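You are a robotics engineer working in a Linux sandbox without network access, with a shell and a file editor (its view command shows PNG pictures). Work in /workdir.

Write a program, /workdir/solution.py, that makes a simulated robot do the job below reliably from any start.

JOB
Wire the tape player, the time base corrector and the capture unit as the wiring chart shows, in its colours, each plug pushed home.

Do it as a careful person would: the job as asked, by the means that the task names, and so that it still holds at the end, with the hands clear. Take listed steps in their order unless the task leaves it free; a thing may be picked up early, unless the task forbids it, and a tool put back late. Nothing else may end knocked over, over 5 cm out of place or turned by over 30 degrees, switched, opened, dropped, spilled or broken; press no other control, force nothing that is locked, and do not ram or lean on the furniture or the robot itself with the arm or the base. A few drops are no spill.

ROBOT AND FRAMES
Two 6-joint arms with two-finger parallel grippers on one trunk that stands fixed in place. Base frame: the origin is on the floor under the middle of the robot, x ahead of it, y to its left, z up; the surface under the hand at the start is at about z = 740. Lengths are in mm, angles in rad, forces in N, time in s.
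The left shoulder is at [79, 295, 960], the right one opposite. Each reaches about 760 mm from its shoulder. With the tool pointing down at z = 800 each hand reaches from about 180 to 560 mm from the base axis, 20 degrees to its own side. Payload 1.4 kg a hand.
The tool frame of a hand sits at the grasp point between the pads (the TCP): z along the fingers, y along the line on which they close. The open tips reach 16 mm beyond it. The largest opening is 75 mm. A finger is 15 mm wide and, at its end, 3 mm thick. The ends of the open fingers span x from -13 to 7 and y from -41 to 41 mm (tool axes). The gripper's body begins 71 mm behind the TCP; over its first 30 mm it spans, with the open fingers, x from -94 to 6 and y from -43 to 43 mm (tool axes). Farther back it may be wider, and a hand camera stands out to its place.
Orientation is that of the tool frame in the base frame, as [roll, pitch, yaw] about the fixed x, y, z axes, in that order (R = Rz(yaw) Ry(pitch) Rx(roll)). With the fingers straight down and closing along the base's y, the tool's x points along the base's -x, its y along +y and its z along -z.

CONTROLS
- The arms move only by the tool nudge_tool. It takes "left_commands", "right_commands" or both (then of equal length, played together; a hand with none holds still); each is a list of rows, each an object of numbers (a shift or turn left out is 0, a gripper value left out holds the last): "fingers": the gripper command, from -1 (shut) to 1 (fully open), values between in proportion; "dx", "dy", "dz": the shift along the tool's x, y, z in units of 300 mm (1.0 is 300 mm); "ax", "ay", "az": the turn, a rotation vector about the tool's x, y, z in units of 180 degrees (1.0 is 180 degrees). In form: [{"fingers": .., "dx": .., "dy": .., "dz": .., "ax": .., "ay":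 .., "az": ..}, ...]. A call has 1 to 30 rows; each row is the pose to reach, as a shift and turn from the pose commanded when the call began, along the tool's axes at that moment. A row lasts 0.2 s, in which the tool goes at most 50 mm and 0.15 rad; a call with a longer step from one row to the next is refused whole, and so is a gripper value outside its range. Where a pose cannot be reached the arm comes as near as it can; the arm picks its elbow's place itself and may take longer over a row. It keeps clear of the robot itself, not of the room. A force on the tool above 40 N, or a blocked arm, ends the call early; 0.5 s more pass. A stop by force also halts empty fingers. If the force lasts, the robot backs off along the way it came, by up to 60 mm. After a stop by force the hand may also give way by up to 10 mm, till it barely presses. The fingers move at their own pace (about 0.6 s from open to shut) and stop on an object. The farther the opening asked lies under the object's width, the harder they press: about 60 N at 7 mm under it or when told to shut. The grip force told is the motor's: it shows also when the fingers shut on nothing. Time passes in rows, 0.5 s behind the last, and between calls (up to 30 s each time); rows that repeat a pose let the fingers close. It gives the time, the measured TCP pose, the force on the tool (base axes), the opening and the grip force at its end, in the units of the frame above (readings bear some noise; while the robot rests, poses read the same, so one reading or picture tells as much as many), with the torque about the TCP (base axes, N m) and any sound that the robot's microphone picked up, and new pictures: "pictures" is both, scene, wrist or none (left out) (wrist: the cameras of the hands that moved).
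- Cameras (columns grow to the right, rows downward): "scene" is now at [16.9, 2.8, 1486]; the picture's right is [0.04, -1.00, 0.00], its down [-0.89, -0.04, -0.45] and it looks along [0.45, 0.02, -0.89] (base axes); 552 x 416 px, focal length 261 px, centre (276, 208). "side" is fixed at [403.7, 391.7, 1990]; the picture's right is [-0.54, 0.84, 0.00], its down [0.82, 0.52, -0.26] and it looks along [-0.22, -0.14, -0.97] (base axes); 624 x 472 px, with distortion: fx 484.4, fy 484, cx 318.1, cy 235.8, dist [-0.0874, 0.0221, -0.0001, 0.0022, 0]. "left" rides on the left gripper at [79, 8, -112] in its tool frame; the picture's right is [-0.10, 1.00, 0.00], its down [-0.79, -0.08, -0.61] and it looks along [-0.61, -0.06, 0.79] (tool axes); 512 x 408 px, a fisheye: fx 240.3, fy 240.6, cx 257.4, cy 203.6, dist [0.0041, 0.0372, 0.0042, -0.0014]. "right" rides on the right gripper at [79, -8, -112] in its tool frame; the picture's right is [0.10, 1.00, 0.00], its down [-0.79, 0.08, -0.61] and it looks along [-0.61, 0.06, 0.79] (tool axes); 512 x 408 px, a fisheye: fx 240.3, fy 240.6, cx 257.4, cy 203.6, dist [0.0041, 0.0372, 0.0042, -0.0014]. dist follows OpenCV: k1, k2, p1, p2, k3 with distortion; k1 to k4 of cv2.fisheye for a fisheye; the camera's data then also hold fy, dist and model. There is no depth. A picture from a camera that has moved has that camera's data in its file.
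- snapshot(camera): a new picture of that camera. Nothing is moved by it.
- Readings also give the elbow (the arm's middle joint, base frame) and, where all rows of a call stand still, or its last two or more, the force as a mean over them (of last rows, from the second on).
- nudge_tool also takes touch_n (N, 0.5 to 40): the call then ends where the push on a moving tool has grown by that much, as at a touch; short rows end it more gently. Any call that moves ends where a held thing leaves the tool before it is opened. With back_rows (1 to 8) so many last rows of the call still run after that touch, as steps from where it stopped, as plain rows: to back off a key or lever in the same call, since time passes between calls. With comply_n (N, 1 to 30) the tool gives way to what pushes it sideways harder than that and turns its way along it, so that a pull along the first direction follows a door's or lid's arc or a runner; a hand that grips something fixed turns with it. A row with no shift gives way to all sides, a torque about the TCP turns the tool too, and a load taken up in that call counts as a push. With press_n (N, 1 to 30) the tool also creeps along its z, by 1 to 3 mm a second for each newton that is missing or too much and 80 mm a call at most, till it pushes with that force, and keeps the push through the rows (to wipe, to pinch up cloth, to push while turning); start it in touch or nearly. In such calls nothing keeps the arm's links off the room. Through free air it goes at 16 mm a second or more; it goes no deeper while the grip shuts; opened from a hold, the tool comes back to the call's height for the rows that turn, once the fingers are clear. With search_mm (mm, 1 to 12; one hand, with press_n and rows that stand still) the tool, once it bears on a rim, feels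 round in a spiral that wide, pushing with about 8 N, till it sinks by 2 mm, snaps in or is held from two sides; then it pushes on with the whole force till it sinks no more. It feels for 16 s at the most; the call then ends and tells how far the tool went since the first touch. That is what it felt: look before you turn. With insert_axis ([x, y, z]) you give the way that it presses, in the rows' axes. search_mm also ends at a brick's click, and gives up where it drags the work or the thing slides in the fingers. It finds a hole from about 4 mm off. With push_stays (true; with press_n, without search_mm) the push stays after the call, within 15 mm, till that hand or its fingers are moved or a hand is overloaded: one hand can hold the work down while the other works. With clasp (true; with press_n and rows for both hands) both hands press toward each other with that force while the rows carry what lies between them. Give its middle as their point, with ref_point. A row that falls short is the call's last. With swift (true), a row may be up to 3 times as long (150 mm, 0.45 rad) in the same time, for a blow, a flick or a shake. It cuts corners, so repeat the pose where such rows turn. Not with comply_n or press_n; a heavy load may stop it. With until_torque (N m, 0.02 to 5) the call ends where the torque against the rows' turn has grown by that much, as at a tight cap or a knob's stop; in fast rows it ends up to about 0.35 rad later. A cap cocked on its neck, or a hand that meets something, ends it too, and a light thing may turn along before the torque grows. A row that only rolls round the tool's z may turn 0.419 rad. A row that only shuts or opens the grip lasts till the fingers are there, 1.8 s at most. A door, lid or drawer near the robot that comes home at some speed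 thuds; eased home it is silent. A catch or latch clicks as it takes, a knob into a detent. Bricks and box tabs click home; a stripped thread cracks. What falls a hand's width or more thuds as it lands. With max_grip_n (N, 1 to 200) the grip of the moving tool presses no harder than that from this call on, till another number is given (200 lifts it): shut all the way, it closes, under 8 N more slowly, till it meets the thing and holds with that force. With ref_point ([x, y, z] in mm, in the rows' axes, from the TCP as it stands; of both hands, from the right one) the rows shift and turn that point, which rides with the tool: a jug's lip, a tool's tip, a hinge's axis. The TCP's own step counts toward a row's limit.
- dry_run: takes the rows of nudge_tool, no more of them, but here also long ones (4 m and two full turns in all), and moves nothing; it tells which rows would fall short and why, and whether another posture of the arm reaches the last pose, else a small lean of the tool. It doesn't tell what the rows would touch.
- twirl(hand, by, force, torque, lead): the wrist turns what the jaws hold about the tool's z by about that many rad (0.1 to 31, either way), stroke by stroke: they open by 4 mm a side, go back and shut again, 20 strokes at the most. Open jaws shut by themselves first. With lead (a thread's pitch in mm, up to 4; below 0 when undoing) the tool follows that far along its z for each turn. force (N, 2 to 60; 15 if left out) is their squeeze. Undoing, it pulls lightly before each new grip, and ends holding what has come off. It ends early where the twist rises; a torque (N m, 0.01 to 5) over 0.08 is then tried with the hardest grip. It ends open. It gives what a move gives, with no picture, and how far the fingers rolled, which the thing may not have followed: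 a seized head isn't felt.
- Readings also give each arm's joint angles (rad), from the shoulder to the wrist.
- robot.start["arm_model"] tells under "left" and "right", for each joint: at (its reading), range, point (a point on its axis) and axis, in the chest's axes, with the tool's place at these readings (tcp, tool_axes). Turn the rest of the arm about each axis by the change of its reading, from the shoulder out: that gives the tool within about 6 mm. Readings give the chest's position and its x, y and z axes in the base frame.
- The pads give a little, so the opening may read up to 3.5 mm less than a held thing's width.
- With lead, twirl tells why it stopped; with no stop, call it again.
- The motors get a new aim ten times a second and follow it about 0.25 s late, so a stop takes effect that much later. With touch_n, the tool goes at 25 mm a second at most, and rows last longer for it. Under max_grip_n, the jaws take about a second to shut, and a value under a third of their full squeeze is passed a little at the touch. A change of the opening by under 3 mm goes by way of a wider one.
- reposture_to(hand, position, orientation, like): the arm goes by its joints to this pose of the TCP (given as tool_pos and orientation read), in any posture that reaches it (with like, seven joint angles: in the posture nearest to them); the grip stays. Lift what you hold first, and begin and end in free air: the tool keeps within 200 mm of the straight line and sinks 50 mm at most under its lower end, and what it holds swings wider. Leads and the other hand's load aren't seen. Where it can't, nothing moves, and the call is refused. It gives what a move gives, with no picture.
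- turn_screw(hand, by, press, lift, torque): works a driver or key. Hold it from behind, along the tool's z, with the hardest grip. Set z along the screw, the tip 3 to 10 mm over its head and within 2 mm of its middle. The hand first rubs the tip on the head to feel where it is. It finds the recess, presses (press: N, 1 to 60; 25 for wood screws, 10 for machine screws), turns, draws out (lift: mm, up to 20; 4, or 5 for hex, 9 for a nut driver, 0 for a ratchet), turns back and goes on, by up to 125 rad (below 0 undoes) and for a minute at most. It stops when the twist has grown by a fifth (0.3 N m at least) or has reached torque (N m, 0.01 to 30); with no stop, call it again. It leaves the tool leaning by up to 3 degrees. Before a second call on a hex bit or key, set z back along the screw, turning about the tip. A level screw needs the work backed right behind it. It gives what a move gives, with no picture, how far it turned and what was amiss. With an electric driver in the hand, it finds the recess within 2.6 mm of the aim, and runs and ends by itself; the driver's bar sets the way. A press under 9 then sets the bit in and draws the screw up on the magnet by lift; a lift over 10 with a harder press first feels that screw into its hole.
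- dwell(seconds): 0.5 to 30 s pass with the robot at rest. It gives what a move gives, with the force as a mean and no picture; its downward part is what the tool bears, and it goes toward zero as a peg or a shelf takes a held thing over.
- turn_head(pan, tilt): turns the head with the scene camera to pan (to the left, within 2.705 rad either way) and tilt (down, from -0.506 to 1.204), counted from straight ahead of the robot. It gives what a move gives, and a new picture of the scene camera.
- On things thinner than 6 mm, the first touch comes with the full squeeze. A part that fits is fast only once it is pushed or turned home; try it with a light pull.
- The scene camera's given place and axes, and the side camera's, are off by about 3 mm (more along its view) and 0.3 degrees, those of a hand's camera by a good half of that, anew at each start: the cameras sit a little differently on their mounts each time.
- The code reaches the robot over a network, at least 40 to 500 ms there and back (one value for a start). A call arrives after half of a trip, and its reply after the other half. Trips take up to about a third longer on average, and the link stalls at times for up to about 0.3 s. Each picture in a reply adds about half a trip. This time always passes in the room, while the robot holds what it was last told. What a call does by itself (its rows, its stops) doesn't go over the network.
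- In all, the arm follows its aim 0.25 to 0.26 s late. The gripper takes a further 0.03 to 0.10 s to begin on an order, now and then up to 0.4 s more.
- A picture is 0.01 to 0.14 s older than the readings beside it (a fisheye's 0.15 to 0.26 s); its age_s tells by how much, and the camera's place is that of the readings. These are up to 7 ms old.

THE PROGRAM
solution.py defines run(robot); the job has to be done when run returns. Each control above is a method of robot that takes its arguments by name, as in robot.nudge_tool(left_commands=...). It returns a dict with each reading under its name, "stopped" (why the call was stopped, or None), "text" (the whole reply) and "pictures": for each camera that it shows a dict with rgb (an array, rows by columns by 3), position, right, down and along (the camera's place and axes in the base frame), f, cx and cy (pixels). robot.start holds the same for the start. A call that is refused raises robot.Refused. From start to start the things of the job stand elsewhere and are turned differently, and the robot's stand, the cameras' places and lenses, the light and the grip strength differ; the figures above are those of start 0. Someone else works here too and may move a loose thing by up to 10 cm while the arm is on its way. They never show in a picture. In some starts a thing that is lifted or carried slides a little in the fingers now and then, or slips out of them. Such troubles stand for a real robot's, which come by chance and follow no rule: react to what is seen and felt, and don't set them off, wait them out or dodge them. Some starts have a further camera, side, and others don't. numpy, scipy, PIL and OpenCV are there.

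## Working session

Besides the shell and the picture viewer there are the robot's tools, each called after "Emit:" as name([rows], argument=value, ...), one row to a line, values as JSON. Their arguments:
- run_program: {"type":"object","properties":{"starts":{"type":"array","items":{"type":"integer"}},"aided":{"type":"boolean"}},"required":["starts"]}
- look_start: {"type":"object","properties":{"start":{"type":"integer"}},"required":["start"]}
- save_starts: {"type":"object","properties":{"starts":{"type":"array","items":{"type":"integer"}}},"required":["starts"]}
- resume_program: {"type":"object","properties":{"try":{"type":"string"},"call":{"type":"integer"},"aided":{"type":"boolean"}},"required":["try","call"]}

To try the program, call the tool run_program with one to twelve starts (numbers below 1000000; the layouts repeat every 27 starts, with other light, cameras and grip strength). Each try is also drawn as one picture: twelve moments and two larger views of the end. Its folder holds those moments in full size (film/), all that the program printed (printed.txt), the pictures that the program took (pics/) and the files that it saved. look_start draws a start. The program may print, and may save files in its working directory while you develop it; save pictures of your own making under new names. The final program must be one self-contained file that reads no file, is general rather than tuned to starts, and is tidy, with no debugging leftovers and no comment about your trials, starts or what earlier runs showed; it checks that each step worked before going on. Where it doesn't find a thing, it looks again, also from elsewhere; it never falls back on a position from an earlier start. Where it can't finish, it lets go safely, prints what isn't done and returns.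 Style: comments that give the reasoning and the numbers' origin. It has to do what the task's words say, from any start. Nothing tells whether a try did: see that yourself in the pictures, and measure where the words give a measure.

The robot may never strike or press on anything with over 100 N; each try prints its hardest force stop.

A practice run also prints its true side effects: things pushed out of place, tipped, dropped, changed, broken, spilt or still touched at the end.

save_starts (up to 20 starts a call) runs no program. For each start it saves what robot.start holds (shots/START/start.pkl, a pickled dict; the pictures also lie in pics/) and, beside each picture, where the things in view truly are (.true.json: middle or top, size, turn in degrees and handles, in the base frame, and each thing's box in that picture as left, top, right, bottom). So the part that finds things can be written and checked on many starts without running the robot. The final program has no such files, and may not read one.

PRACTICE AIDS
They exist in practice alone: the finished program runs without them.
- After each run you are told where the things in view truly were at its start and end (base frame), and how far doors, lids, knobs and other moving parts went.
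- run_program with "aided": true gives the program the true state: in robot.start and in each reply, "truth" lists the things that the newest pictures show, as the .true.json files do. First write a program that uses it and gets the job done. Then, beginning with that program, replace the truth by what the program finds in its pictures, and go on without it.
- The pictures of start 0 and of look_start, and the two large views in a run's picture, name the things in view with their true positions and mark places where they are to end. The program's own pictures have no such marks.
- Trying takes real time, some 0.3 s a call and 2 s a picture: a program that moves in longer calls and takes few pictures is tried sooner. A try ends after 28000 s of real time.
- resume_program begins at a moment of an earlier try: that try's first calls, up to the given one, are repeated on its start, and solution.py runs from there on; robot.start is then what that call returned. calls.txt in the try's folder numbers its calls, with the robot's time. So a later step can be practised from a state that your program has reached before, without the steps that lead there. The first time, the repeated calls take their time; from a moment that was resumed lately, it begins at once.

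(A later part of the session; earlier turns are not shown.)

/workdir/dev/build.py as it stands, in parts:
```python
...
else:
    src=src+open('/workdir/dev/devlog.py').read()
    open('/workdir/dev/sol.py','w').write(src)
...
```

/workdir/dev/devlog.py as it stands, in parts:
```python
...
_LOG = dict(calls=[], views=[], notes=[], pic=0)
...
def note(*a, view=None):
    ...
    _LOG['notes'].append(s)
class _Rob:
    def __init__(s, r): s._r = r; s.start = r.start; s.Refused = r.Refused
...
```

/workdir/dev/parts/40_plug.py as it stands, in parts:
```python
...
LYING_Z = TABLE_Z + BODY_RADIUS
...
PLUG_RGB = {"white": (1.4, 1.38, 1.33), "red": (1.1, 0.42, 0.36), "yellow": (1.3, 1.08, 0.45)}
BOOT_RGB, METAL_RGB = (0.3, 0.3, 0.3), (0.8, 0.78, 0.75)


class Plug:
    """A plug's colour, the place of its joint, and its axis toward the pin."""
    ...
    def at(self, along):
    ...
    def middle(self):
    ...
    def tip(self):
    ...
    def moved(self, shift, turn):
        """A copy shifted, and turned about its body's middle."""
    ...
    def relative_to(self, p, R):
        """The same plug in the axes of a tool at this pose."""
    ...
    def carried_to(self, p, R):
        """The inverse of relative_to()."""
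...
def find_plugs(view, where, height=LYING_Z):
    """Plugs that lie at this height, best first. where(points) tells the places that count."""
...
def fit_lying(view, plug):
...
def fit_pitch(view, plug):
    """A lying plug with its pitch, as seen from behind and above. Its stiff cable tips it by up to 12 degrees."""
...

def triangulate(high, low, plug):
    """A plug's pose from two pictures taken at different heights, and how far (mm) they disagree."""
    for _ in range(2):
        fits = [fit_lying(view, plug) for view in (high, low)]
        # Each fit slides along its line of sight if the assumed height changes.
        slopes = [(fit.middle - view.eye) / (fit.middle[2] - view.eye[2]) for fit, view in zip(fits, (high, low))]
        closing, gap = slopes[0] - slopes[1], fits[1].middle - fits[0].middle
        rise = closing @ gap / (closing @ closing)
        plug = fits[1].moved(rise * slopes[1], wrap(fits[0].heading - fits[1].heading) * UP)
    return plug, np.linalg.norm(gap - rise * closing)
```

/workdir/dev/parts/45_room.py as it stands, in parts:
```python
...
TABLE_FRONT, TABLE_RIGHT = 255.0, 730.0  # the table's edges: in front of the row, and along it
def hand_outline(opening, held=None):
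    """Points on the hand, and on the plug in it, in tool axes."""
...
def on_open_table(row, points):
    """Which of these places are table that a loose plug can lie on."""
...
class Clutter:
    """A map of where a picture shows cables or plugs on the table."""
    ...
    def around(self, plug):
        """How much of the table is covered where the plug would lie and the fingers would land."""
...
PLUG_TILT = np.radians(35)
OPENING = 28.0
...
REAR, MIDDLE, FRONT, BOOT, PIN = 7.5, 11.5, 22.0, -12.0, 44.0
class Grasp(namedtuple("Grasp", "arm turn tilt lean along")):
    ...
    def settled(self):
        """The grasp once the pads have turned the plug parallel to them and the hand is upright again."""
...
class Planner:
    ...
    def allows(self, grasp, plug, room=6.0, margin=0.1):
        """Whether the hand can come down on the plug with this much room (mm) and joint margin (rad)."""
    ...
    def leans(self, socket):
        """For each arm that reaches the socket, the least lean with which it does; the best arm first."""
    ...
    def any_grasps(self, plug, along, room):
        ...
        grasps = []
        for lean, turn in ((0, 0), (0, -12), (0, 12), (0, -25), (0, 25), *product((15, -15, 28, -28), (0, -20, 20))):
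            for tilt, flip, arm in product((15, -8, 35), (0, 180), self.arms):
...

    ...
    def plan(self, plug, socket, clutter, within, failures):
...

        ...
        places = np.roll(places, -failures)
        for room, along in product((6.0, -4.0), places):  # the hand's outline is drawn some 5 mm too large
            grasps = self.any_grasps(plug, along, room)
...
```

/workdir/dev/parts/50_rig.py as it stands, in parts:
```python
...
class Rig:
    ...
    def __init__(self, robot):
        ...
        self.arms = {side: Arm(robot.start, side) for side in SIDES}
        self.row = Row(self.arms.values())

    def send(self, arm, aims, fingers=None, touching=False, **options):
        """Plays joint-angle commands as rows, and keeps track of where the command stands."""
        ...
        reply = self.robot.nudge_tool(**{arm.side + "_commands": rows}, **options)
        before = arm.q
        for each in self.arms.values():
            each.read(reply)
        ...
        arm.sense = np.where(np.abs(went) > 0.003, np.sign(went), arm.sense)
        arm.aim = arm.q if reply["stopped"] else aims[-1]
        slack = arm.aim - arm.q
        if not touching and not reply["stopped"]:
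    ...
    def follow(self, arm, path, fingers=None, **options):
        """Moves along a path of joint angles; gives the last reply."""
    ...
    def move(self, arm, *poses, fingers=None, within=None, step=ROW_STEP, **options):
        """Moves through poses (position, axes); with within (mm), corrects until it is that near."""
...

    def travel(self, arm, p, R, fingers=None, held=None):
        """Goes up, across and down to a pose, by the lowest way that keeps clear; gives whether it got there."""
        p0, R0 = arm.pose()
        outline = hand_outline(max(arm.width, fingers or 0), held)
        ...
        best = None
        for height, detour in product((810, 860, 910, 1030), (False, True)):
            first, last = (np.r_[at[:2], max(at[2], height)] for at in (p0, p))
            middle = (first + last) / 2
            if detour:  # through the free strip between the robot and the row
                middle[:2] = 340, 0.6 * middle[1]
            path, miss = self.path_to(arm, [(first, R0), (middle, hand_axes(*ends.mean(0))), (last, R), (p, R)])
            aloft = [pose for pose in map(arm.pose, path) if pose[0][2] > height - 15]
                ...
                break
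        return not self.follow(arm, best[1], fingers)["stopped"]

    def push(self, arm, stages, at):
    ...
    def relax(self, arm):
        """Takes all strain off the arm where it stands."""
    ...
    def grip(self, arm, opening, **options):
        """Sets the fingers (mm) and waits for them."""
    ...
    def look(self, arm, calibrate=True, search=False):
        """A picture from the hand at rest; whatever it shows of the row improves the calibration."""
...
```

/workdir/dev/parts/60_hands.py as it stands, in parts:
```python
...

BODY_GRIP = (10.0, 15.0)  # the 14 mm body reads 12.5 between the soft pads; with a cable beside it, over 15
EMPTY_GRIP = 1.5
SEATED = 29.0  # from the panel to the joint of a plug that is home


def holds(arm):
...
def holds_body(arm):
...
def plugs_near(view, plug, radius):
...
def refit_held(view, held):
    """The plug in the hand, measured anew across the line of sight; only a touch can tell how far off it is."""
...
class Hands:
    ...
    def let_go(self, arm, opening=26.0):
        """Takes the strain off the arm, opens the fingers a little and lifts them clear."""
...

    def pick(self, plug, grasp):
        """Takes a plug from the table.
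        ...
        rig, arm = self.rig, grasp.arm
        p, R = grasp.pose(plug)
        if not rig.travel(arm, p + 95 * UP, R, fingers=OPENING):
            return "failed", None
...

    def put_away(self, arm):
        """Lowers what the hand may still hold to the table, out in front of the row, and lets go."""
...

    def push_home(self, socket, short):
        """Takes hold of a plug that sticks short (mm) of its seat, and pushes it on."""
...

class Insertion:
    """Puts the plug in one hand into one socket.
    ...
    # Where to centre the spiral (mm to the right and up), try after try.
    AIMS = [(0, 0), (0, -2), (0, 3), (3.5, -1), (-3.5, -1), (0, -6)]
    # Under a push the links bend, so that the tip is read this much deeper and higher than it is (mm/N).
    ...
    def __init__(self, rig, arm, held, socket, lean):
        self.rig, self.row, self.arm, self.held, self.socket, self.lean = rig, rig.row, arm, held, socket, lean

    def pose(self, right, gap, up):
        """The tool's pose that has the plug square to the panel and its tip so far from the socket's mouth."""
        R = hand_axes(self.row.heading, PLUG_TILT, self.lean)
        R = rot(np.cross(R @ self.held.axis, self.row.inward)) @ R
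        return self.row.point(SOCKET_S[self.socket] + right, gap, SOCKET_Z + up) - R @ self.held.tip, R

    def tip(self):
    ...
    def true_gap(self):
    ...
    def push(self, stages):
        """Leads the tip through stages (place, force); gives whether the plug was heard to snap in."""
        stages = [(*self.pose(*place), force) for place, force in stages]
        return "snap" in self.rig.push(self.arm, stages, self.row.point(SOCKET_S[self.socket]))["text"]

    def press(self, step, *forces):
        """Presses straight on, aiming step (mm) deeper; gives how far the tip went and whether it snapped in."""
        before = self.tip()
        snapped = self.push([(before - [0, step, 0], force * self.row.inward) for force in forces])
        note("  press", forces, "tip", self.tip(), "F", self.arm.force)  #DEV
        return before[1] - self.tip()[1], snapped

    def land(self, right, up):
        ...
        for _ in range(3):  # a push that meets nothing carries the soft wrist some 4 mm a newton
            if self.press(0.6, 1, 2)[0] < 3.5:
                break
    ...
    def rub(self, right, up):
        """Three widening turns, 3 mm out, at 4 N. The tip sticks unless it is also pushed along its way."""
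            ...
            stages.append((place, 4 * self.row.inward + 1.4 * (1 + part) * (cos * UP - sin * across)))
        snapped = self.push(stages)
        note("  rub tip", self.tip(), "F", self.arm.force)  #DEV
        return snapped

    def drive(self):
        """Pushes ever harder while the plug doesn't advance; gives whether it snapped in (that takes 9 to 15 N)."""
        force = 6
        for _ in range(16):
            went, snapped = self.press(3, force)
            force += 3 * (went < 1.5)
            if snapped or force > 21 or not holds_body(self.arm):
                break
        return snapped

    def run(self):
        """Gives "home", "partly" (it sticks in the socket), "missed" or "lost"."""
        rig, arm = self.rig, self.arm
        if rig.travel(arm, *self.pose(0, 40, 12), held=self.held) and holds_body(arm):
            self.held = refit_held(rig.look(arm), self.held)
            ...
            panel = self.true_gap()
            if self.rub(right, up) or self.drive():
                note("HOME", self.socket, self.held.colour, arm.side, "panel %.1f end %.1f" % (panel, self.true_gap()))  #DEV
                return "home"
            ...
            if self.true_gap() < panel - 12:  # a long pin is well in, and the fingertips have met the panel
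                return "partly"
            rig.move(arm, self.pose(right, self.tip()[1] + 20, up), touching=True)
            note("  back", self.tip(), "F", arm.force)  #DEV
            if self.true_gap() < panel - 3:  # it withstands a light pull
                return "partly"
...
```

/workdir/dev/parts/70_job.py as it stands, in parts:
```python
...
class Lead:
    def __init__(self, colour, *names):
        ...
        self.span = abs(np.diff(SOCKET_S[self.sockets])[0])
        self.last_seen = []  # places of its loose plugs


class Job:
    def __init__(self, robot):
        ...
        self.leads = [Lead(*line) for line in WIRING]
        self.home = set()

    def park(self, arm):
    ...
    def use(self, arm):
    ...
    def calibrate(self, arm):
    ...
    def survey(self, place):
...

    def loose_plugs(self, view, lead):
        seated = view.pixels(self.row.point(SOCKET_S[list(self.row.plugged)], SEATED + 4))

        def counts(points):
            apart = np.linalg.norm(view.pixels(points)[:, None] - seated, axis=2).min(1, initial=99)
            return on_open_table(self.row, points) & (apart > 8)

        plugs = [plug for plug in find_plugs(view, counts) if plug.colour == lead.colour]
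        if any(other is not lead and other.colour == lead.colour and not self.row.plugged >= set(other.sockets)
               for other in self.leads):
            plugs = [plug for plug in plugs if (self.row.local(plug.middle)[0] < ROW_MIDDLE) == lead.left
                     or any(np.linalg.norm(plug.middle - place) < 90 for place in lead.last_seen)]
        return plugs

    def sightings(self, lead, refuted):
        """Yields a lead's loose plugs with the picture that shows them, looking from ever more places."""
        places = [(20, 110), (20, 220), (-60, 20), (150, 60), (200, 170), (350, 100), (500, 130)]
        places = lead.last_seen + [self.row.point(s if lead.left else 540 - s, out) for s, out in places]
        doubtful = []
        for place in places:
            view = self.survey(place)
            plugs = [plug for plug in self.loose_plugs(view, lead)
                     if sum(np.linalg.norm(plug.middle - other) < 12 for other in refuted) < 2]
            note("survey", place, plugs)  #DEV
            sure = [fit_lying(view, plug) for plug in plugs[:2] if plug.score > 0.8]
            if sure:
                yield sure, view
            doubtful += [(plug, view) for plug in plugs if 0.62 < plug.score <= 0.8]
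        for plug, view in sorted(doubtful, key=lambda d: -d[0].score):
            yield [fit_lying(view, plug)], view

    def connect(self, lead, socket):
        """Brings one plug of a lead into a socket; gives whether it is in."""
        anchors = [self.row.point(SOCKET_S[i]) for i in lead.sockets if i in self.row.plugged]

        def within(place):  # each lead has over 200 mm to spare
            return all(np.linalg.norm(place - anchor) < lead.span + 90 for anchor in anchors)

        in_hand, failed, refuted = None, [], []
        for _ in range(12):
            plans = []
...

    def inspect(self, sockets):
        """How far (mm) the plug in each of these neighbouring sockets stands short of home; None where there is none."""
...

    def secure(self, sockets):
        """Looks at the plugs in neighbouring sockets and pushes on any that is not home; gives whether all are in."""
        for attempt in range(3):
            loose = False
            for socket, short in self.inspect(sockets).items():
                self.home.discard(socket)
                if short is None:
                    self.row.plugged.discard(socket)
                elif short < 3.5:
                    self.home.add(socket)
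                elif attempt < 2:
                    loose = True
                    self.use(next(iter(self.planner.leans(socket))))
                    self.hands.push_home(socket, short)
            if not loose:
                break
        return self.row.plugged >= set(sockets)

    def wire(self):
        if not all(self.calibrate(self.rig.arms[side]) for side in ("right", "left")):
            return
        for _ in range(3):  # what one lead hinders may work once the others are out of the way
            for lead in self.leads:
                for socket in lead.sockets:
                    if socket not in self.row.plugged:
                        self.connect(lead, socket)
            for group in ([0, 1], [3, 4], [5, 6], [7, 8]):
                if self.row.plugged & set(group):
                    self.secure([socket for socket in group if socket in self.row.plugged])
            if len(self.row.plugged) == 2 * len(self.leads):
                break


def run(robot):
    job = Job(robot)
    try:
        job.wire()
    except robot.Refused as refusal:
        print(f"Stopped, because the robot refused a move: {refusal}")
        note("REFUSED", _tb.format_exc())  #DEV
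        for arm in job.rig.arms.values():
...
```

```bash
cd /workdir/dev; cp -r parts parts016; python - <<'E'
def sub(f,*pairs):
    s=open('parts/'+f).read()
    for a,b in pairs:
        assert s.count(a)==1,(f,a,s.count(a))
        s=s.replace(a,b)
    open('parts/'+f,'w').write(s)
s=open('parts/40_plug.py').read()
s=s[:s.index('def triangulate')]+'''def triangulate(high, low, plug):
    """Refines a lying plug by a second picture from lower down. Also gives how far (mm) the two disagree."""
    first = plug
    for _ in range(2):
        fits = [fit_lying(view, plug) for view in (high, low)]
        # Each fit slides along its line of sight if the assumed height changes.
        slopes = [(fit.middle - view.eye) / (fit.middle[2] - view.eye[2]) for fit, view in zip(fits, (high, low))]
        closing, gap = slopes[0] - slopes[1], fits[1].middle - fits[0].middle
        rise = closing @ gap / (closing @ closing)
        plug = fits[1].moved(rise * slopes[1], wrap(fits[0].heading - fits[1].heading) * UP)
    # The two lines of sight fix the height to some 2 mm, and so does the table that the plug lies
    # on; hence a mean of both, unless the plug clearly rests on something higher.
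    shift, side = first.middle - plug.middle, unit(np.cross(plug.axis, UP))
    share = min(0.6, 3.5 / (abs(shift[2]) + 1e-6))
    return plug.moved(share * (shift - (shift @ side) * side), 0 * UP), np.linalg.norm(gap - rise * closing)
'''
open('parts/40_plug.py','w').write(s)
sub('45_room.py',
 ("*product((15, -15, 28, -28), (0, -20, 20))","*product((10, -10, 18, -18), (0, -20, 20))"),
 ('''        p, R = grasp.pose(plug)
        return (all''','''        p, R = grasp.pose(plug)
        return (all'''),
 ("for room, along in product((6.0, -4.0), places):","for room, along in product((6.0, -2.0, -9.0), places):"),
)
sub('50_rig.py',
 ("        self.row = Row(self.arms.values())\n","        self.row = Row(self.arms.values())\n        self.heard = \"\"  # every sound so far\n"),
 ("        before = arm.q\n","        self.heard += str(reply.get(\"heard\", \"\"))\n        before = arm.q\n"),
 ('''    def travel(self, arm, p, R, fingers=None, held=None):
        """Goes up, across and down to a pose, by the lowest way that keeps clear; gives whether it got there."""
''','''    def travel(self, arm, p, R, fingers=None, held=None, high=False):
        """Goes up, across and down to a pose, by the lowest way that keeps clear; gives whether it got there.

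        A lead is a springy loop. Carried low, it sweeps other leads before it, even off the table. Carried
        high, it is drawn out from under them and trails behind, so that is the way while its other end is loose.
        """
'''),
 ('''        for height, detour in product((810, 860, 910, 1030), (False, True)):
            first, last = (np.r_[at[:2], max(at[2], height)] for at in (p0, p))
''','''        for height, detour in product((950, 1030, 900, 850) if high else (810, 860, 910, 1030), (False, True)):
            first, last = (np.r_[at[:2], max(at[2], height)] for at in (p0, p))
            if high:  # trail the loose end well clear of the panels
                last -= max(130 - self.row.local(p)[1], 0) * self.row.inward
'''),
 ("[(first, R0), (middle, hand_axes(*ends.mean(0))), (last, R), (p, R)])","[(first, R0), (middle, hand_axes(*ends.mean(0))), (last, R), (p, R)])"),
 ('''        return not self.follow(arm, best[1], fingers)["stopped"]
''','''        arrived = not self.follow(arm, best[1], fingers)["stopped"]
        if held is not None: scene(self.robot)  #DEV
        return arrived  #DEV
        return not self.follow(arm, best[1], fingers)["stopped"]
'''.replace('"stopped"]\n        if','"stopped"]  #DEV\n        if')),
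)
s=open('parts/60_hands.py').read()
a=s.index('    def pick(self'); b=s.index('    def put_away')
s=s[:a]+'''    def close(self, arm, fits):
        """Shuts the fingers gently, and firmly only if they fit what they should hold.

        The full squeeze would shoot out a plug that is caught askew or together with a cable.
        """
        for force in (GENTLE_GRIP, 200):
            self.rig.grip(arm, 0, max_grip_n=force)
            note("grip", arm.width)  #DEV
            if not fits(arm):
                self.rig.look(arm, calibrate=False)  #DEV
                return False
            self.rig.relax(arm)
        return True

    def touch_down(self, arm, p, R):
        """Comes down to a pose on the table, the last 6 mm slowly."""
        self.rig.move(arm, (p + 6 * UP, R), within=2.5, step=8, touching=True)
        self.rig.move(arm, (p, R), step=2, touching=True)

    def pick(self, plug, grasp):
        """Takes a plug from the table.

        Gives the outcome ("held", "gone" or "failed") and the plug's pose in the hand.
        Unless it is held, the fingers are open and clear.
        """
        rig, arm = self.rig, grasp.arm
        p, R = grasp.pose(plug)
        if not rig.travel(arm, p + 95 * UP, R, fingers=OPENING):
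            return "failed", None
        high = rig.look(arm)
        seen = [other for other in plugs_near(high, plug, 55) if other.score > DOUBTFUL]
        same = [other for other in seen if other.colour == plug.colour and other.axis @ plug.axis > 0.8 and other.score > SURE]
        note("hover", plug, seen)  #DEV
        if not same:
            return "gone", None
        nearest = min(same, key=lambda other: np.linalg.norm(other.middle - plug.middle))
        planned, plug = plug, fit_pitch(high, fit_lying(high, nearest))
        # As far as there is room, follow the plug's heading as seen now, and its pitch, which the pads keep.
        pitch = np.clip(plug.pitch, -0.17, 0.17) * (grasp.along == REAR)
        grasps = [grasp._replace(turn=grasp.turn + turn, tilt=grasp.tilt + tilt)
                  for turn, tilt in product((0, wrap(planned.heading - plug.heading)), (pitch, pitch / 2, 0))]
        grasp = next((grasp for room, grasp in product((0.0, -12.0), grasps) if self.planner.allows(grasp, plug, room, 0.03)), None)
        if grasp is None:
            return "gone" if np.linalg.norm(plug.middle - planned.middle) > 15 else "failed", None
        # Beside another plug, open only so far that the finger enters the groove between the two.
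        # A leaning hand opens little, or its upper finger would stay above the plug.
        spacing = min([np.linalg.norm(other.middle - plug.middle) for other in seen if other is not nearest], default=99)
        opening = 22.0 if grasp.lean else float(np.clip(2 * spacing - 20, 21, OPENING))
        p, R = grasp.pose(plug, opening)
        rig.move(arm, (p + 24 * UP, R), fingers=opening, within=2.5)
        plug, disagreement = triangulate(high, rig.look(arm, calibrate=False), plug)
        note("low", plug, disagreement)  #DEV
        if disagreement > 5 or not -10 < plug.joint[2] - LYING_Z < 25:  # it has been moved meanwhile
            rig.move(arm, (p + 60 * UP, R))
            return "gone", None
        p, R = grasp.pose(plug, opening)
        self.touch_down(arm, p - 3 * UP, R)  # the arm is soft: aimed too low, it only rests lightly on the table
        note("down", (arm.pose()[0] - p) @ hand_axes(stance_of(R)[0], 0) * [-1, 1, -1], arm.force)  #DEV
        if not self.close(arm, holds_body if grasp.along == REAR else lambda arm: EMPTY_GRIP < arm.width < BODY_GRIP[1]):
            self.let_go(arm, opening)
            return "failed", None
        # Closing has centred the plug between the pads and set it parallel to them.
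        held = plug.relative_to(*arm.pose())
        axis = unit(held.axis * [1, 0, 1])
        held = Plug(held.colour, held.at(grasp.along) * [1, 0, 1] - axis * grasp.along, axis)
        if grasp.along == REAR:
            prior = held  #DEV
            held = refit_held(rig.look(arm, calibrate=False), held)
            note("HELD", prior.joint, prior.axis, held.joint, arm.width)  #DEV
            _LOG.setdefault("held", []).append((len(_LOG["views"]) - 1, prior.__dict__, held.__dict__))  #DEV
        return "held", held

    def lay_down(self, grasp, held, spot, high):
        """Carries the plug to a place on the table and leaves it there. Gives where it should be."""
        rig, arm = self.rig, grasp.arm
        R = hand_axes(spot.heading + grasp.settled.turn, grasp.tilt)
        p = spot.middle - R @ held.middle
        p[2] = max(p[2], TABLE_Z - (hand_outline(14) @ R.T)[:, 2].min() - 1)
        if rig.travel(arm, p + 30 * UP, R, held=held, high=high) and holds(arm):
            rig.look(arm)
            self.touch_down(arm, p, R)
        plug = held.carried_to(*arm.pose())
        note("LAID", plug, arm.width)  #DEV
        self.put_away(arm)
        return plug

'''+s[b:]
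a=s.index('    def push_home(self'); b=s.index('class Insertion')
s=s[:a]+'''    def finish(self, arm, outcome):
        """Lets go of a plug that is in its socket, and lays down one that isn't."""
        note("OUTCOME", outcome)  #DEV
        if outcome in ("home", "partly"):
            self.let_go(arm)
        else:
            self.put_away(arm)
        return outcome

    def plug_in(self, arm, held, socket, high):
        """Puts the held plug into a socket and lets go; gives the outcome of the Insertion."""
        return self.finish(arm, Insertion(self.rig, arm, held, socket, self.planner.leans(socket)[arm]).run(high))

    def push_home(self, arm, socket, short):
        """Takes hold of a plug that sticks short (mm) of its seat, and pushes it on; failing that, puts it in anew."""
        rig, lean, outcome = self.rig, self.planner.leans(socket)[arm], "partly"
        plug = Plug(SOCKETS[socket][1], self.row.point(SOCKET_S[socket], SEATED + short), self.row.inward)
        R = hand_axes(self.row.heading, PLUG_TILT, lean)
        p = plug.at(REAR - 2) - R @ [1, 0, 10]
        if rig.travel(arm, p + 45 * UP, R, fingers=OPENING):
            rig.look(arm)
            rig.move(arm, (p + 20 * UP, R), within=2.5)
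            rig.move(arm, (p, R), within=2.5, step=8)
            if self.close(arm, holds_body):
                insertion = Insertion(rig, arm, plug.relative_to(*arm.pose()), socket, lean)
                if insertion.drive():
                    outcome = "home"
                elif insertion.withdraw():
                    outcome = insertion.run(high=False)
                note("PUSHED", socket, short)  #DEV
        return self.finish(arm, outcome)


'''+s[b:]
open('parts/60_hands.py','w').write(s)
sub('60_hands.py',
 ("EMPTY_GRIP = 1.5\n","EMPTY_GRIP = 1.5\nGENTLE_GRIP = 10  # N\n"),
 ("BODY_GRIP = (10.0, 15.0)  # the 14 mm body reads 12.5 between the soft pads; with a cable beside it, over 15","BODY_GRIP = (10.0, 15.5)  # the 14 mm body reads 12.5 between the soft pads; with a cable beside it, 16 or more"),
 ("AIMS = [(0, 0), (0, -2), (0, 3), (3.5, -1), (-3.5, -1), (0, -6)]","AIMS = [(0, 0), (0, -3.5), (0, 3.5), (3.5, -1), (-3.5, -1), (0, -7), (0, 7)]"),
 ("rig, rig.row, arm, held, socket, lean\n","rig, rig.row, arm, held, socket, lean\n        self.snaps = rig.heard.count(\"snap\")\n\n    @property\n    def snapped(self):\n        \"\"\"Whether the plug has been heard to snap into its seat.\"\"\"\n        return self.rig.heard.count(\"snap\") > self.snaps\n"),
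 ('''        """Leads the tip through stages (place, force); gives whether the plug was heard to snap in."""''','''        """Leads the tip through stages (place, force)."""'''),
 ('''        return "snap" in self.rig.push(self.arm, stages, self.row.point(SOCKET_S[self.socket]))["text"]''','''        self.rig.push(self.arm, stages, self.row.point(SOCKET_S[self.socket]))'''),
 ("gives how far the tip went and whether it snapped in.","gives how far the tip went."),
 ("        snapped = self.push([(before","        self.push([(before"),
 ("return before[1] - self.tip()[1], snapped","return before[1] - self.tip()[1]"),
 ("self.press(0.6, 1, 2)[0] < 3.5","self.press(0.6, 1, 2) < 3.5"),
 ('''        snapped = self.push(stages)
        note("  rub tip", self.tip(), "F", self.arm.force)  #DEV
        return snapped
''','''        self.push(stages)
        note("  rub tip", self.tip(), "F", self.arm.force)  #DEV

    def square(self):
        """With the pin in the hole, a tip that seems too high or low shows that the plug's pitch was misjudged."""
        error = self.tip()[2] + self.FLEX_UP * self.arm.force @ self.row.inward
        if abs(error) > 2.5:
            plug = self.held.carried_to(*self.arm.pose())
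            self.held = Plug(plug.colour, plug.joint, plug.tip - error * UP - plug.joint).relative_to(*self.arm.pose())
            note("SQUARE", error)  #DEV
'''),
 ('''    def drive(self):''','''    def drive(self, panel=-np.inf):'''),
 ('''            went, snapped = self.press(3, force)
            force += 3 * (went < 1.5)
            if snapped or force > 21 or not holds_body(self.arm):
                break
        return snapped

    def run(self):''','''            if self.snapped or force > 21 or not holds_body(self.arm):
                break
            if self.press(3, force) < 1.5:
                force += 3
                if self.true_gap() < panel - 4:
                    self.square()
        return self.snapped

    def withdraw(self):
        """Pulls the plug straight out; gives whether it came."""
        for force in (4, 7, 10, 13, 16, 16, 16):
            if self.true_gap() < 3:
                self.press(-6, -force)
        self.rig.relax(self.arm)
        return self.true_gap() > 0

    def run(self, high):'''),
 ("*self.pose(0, 40, 12), held=self.held)","*self.pose(0, 40, 12), held=self.held, high=high)"),
 ('''            if self.rub(right, up) or self.drive():''','''            self.rub(right, up)
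            if self.drive(max(panel, -3)):'''),
 ('''                return "partly"
        return "missed"''','''                return "partly"
            if panel < -10:  # the plug has slid back, so that the fingertips meet the panel first
                break
        return "missed"'''),
)
sub('40_plug.py',("BOOT_RGB, METAL_RGB = (0.3, 0.3, 0.3), (0.8, 0.78, 0.75)\n","BOOT_RGB, METAL_RGB = (0.3, 0.3, 0.3), (0.8, 0.78, 0.75)\n# Template scores: a plug in plain view gets 0.8 to 0.95; crossing cables and socket rings get up to 0.76.\nSURE, DOUBTFUL = 0.77, 0.68\n"))
s=open('parts/70_job.py').read()
a=s.index('    def loose_plugs'); b=s.index('    def inspect')
s=s[:a]+'''    def loose_plugs(self, view, lead):
        """The plugs of a lead that a picture shows lying on the table, best first."""
        seated = view.pixels(self.row.point(SOCKET_S[list(self.row.plugged)], SEATED + 4))

        def counts(points):
            apart = np.linalg.norm(view.pixels(points)[:, None] - seated, axis=2).min(1, initial=99)
            return on_open_table(self.row, points) & (apart > 8)

        plugs = [plug for plug in find_plugs(view, counts) if plug.colour == lead.colour and plug.score > DOUBTFUL]
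        for twin in self.leads:
            if twin is not lead and twin.colour == lead.colour and not self.row.plugged >= set(twin.sockets):
                if lead.handled:
                    plugs = [plug for plug in plugs if all(np.linalg.norm(plug.middle - place) > 35 for place in twin.last_seen)]
                else:
                    plugs = [plug for plug in plugs if (self.row.local(plug.middle)[0] < ROW_MIDDLE) == lead.left]
        return plugs

    def sightings(self, lead, refuted=()):
        """Yields a lead's loose plugs with the picture that shows them, looking from ever more places."""
        places = [(20, 110), (20, 220), (-60, 20), (150, 60), (200, 170), (350, 100), (380, 220), (500, 130), (620, 130)]
        places = lead.last_seen + [self.row.point(s if lead.left else 540 - s, out) for s, out in places]
        doubtful = []
        for place in places:
            view = self.survey(place)
            plugs = self.loose_plugs(view, lead)
            note("survey", place, plugs)  #DEV
            strikes = [sum(np.linalg.norm(plug.middle - other) < 15 for other in refuted) for plug in plugs]
            sure = [plug for plug, count in zip(plugs, strikes) if plug.score > SURE + 0.03 and count < 2]
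            if sure:
                yield [fit_lying(view, plug) for plug in sure[:3]], view
            doubtful += [(plug, view) for plug, count in zip(plugs, strikes) if plug not in sure and not count]
        for plug, view in sorted(doubtful, key=lambda d: -d[0].score) if len(refuted) < 3 else []:
            yield [fit_lying(view, plug)], view  # the hand looks again from close by before it takes anything

    def connect(self, lead):
        """Brings one plug of a lead into one of its sockets; gives whether it is in."""
        anchors = [self.row.point(SOCKET_S[i]) for i in lead.sockets if i in self.row.plugged]

        def within(place):  # each lead has over 200 mm to spare
            return all(np.linalg.norm(place - anchor) < lead.span + 90 for anchor in anchors)

        def order(plug):
            s, out, _ = self.row.local(plug.middle)
            if in_hand is not None:  # go on with the plug last handled
                return np.linalg.norm(plug.middle - in_hand)
            if anchors:  # a twin's plugs lie farther to the other side
                return s if lead.left else -s
            return out  # the one that later plugs would hem in first

        in_hand, failed, refuted = None, [], []
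        for _ in range(10):
            plan = None
            for plugs, view in self.sightings(lead, refuted):
                plugs.sort(key=order)
                # Where the cable runs over the table's edge, a sideways pull would take the other plug with it.
                lead.hanging |= not lead.handled and self.row.local(plugs[0].at(-110))[1] > TABLE_FRONT + 25
                socket = [i for i in lead.sockets if i not in self.row.plugged][-lead.hanging]
                clutter = Clutter(view)
                for plug in plugs[:1 if anchors else 2]:
                    failures = sum(np.linalg.norm(plug.middle - place) < 15 for place in failed)
                    plan = self.planner.plan(plug, socket, clutter, within, failures)
                    if plan:
                        break
                if plan:
                    break
            if not plan:
                return False
            grasp, spot = plan
            note("PLAN", socket, plug, np.round(self.row.local(plug.middle)[:2]), grasp.arm.side, np.degrees(grasp[1:4]), grasp.along, spot, spot and clutter.around(spot))  #DEV
            others = [] if anchors else [other.middle for other in plugs if other is not plug][:1] or lead.last_seen[1:2]
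            arm, place = grasp.arm, plug.middle
            self.use(arm)
            outcome, held = self.hands.pick(plug, grasp)
            lead.handled |= outcome == "held"
            if outcome != "held":
                note("PICK FAILED", outcome)  #DEV
                (failed if outcome == "failed" else refuted).append(place)
            elif spot is not None:
                in_hand = place = self.hands.lay_down(grasp, held, spot, high=not anchors).middle
            else:
                outcome = self.hands.plug_in(arm, held, socket, high=not anchors)
                in_hand = place = arm.pose()[0]
                self.record(socket, outcome)
                if outcome == "partly":
                    self.secure([socket])
                if socket in self.row.plugged:
                    lead.last_seen = others
                    return True
            lead.last_seen = [place] + others
        return False

    def record(self, socket, outcome):
        self.home.pop(socket, None)
        self.row.plugged.discard(socket)
        if outcome in ("home", "partly"):
            self.row.plugged.add(socket)
        if outcome == "home":
            self.home[socket] = self.rig.heard.count("pop")

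'''+s[b:]
a=s.index('    def secure'); b=s.index('def run(robot)')
s=s[:a]+'''    def secure(self, sockets):
        """Looks at the plugs in neighbouring sockets, and pushes on any that hasn't snapped in or stands out."""
        for attempt in range(3):
            loose = []
            for socket, short in self.inspect(sockets).items():
                # A seated plug is seen from 2 mm too deep to 1 mm short. One that is torn from its seat pops.
                limit = 3.5 if self.home.get(socket) == self.rig.heard.count("pop") else 1.5
                if short is None:
                    self.record(socket, "missed")
                elif socket not in self.home or short > limit:
                    self.record(socket, "partly")
                    loose.append((socket, short))
            for socket, short in loose if attempt < 2 else []:
                arm = next(iter(self.planner.leans(socket)))
                self.use(arm)
                self.record(socket, self.hands.push_home(arm, socket, short))
            sockets = [socket for socket, _ in loose if socket in self.row.plugged]
            if not sockets:
                break

    def wire(self):
        if not self.calibrate(self.rig.arms["right"]):
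            return
        twin = self.leads[1]  # note where its plugs lie before the other yellow lead comes near them
        twin.last_seen = [plug.middle for plug in next(self.sightings(twin), [[]])[0][:2]]
        if not self.calibrate(self.rig.arms["left"]):
            return
        for _ in range(3):  # what one lead hinders may work once the others are out of the way
            before = set(self.home)
            for lead in self.leads:
                while not self.row.plugged >= set(lead.sockets) and self.connect(lead):
                    scene(self.rig.robot)  #DEV
                    pass
            for group in ([0, 1], [3, 4], [5, 6], [7, 8]):
                if self.row.plugged & set(group):
                    self.secure([socket for socket in group if socket in self.row.plugged])
            if len(self.home) == 2 * len(self.leads) or set(self.home) == before:
                break


'''+s[b:]
open('parts/70_job.py','w').write(s)
sub('70_job.py',
 ("        self.last_seen = []  # places of its loose plugs\n","        self.last_seen = []  # places of its loose plugs\n        self.handled = self.hanging = False\n"),
 ("        self.home = set()\n","        self.home = {}  # for each plug that has snapped in, the number of pops heard till then\n"))
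s=open('devlog.py').read()
s=s.replace("class _Rob:","def scene(robot):\n    _LOG.setdefault('scenes', []).append((len(_LOG['calls']), robot.snapshot(camera='scene')['pictures']['scene']['rgb']))\nclass _Rob:")
open('devlog.py','w').write(s)
E
python build.py; python -c "import sol"; grep -n "arrived" ../solution.py
```

```text
1017:        arrived = not self.follow(arm, best[1], fingers)["stopped"]  #DEV
1019:        return arrived  #DEV
```

```bash
cd /workdir/dev; sed -i 's/\[-lead.hanging\]/[-1 if lead.hanging else 0]/' parts/70_job.py; python build.py
```

```text
(no output)
```

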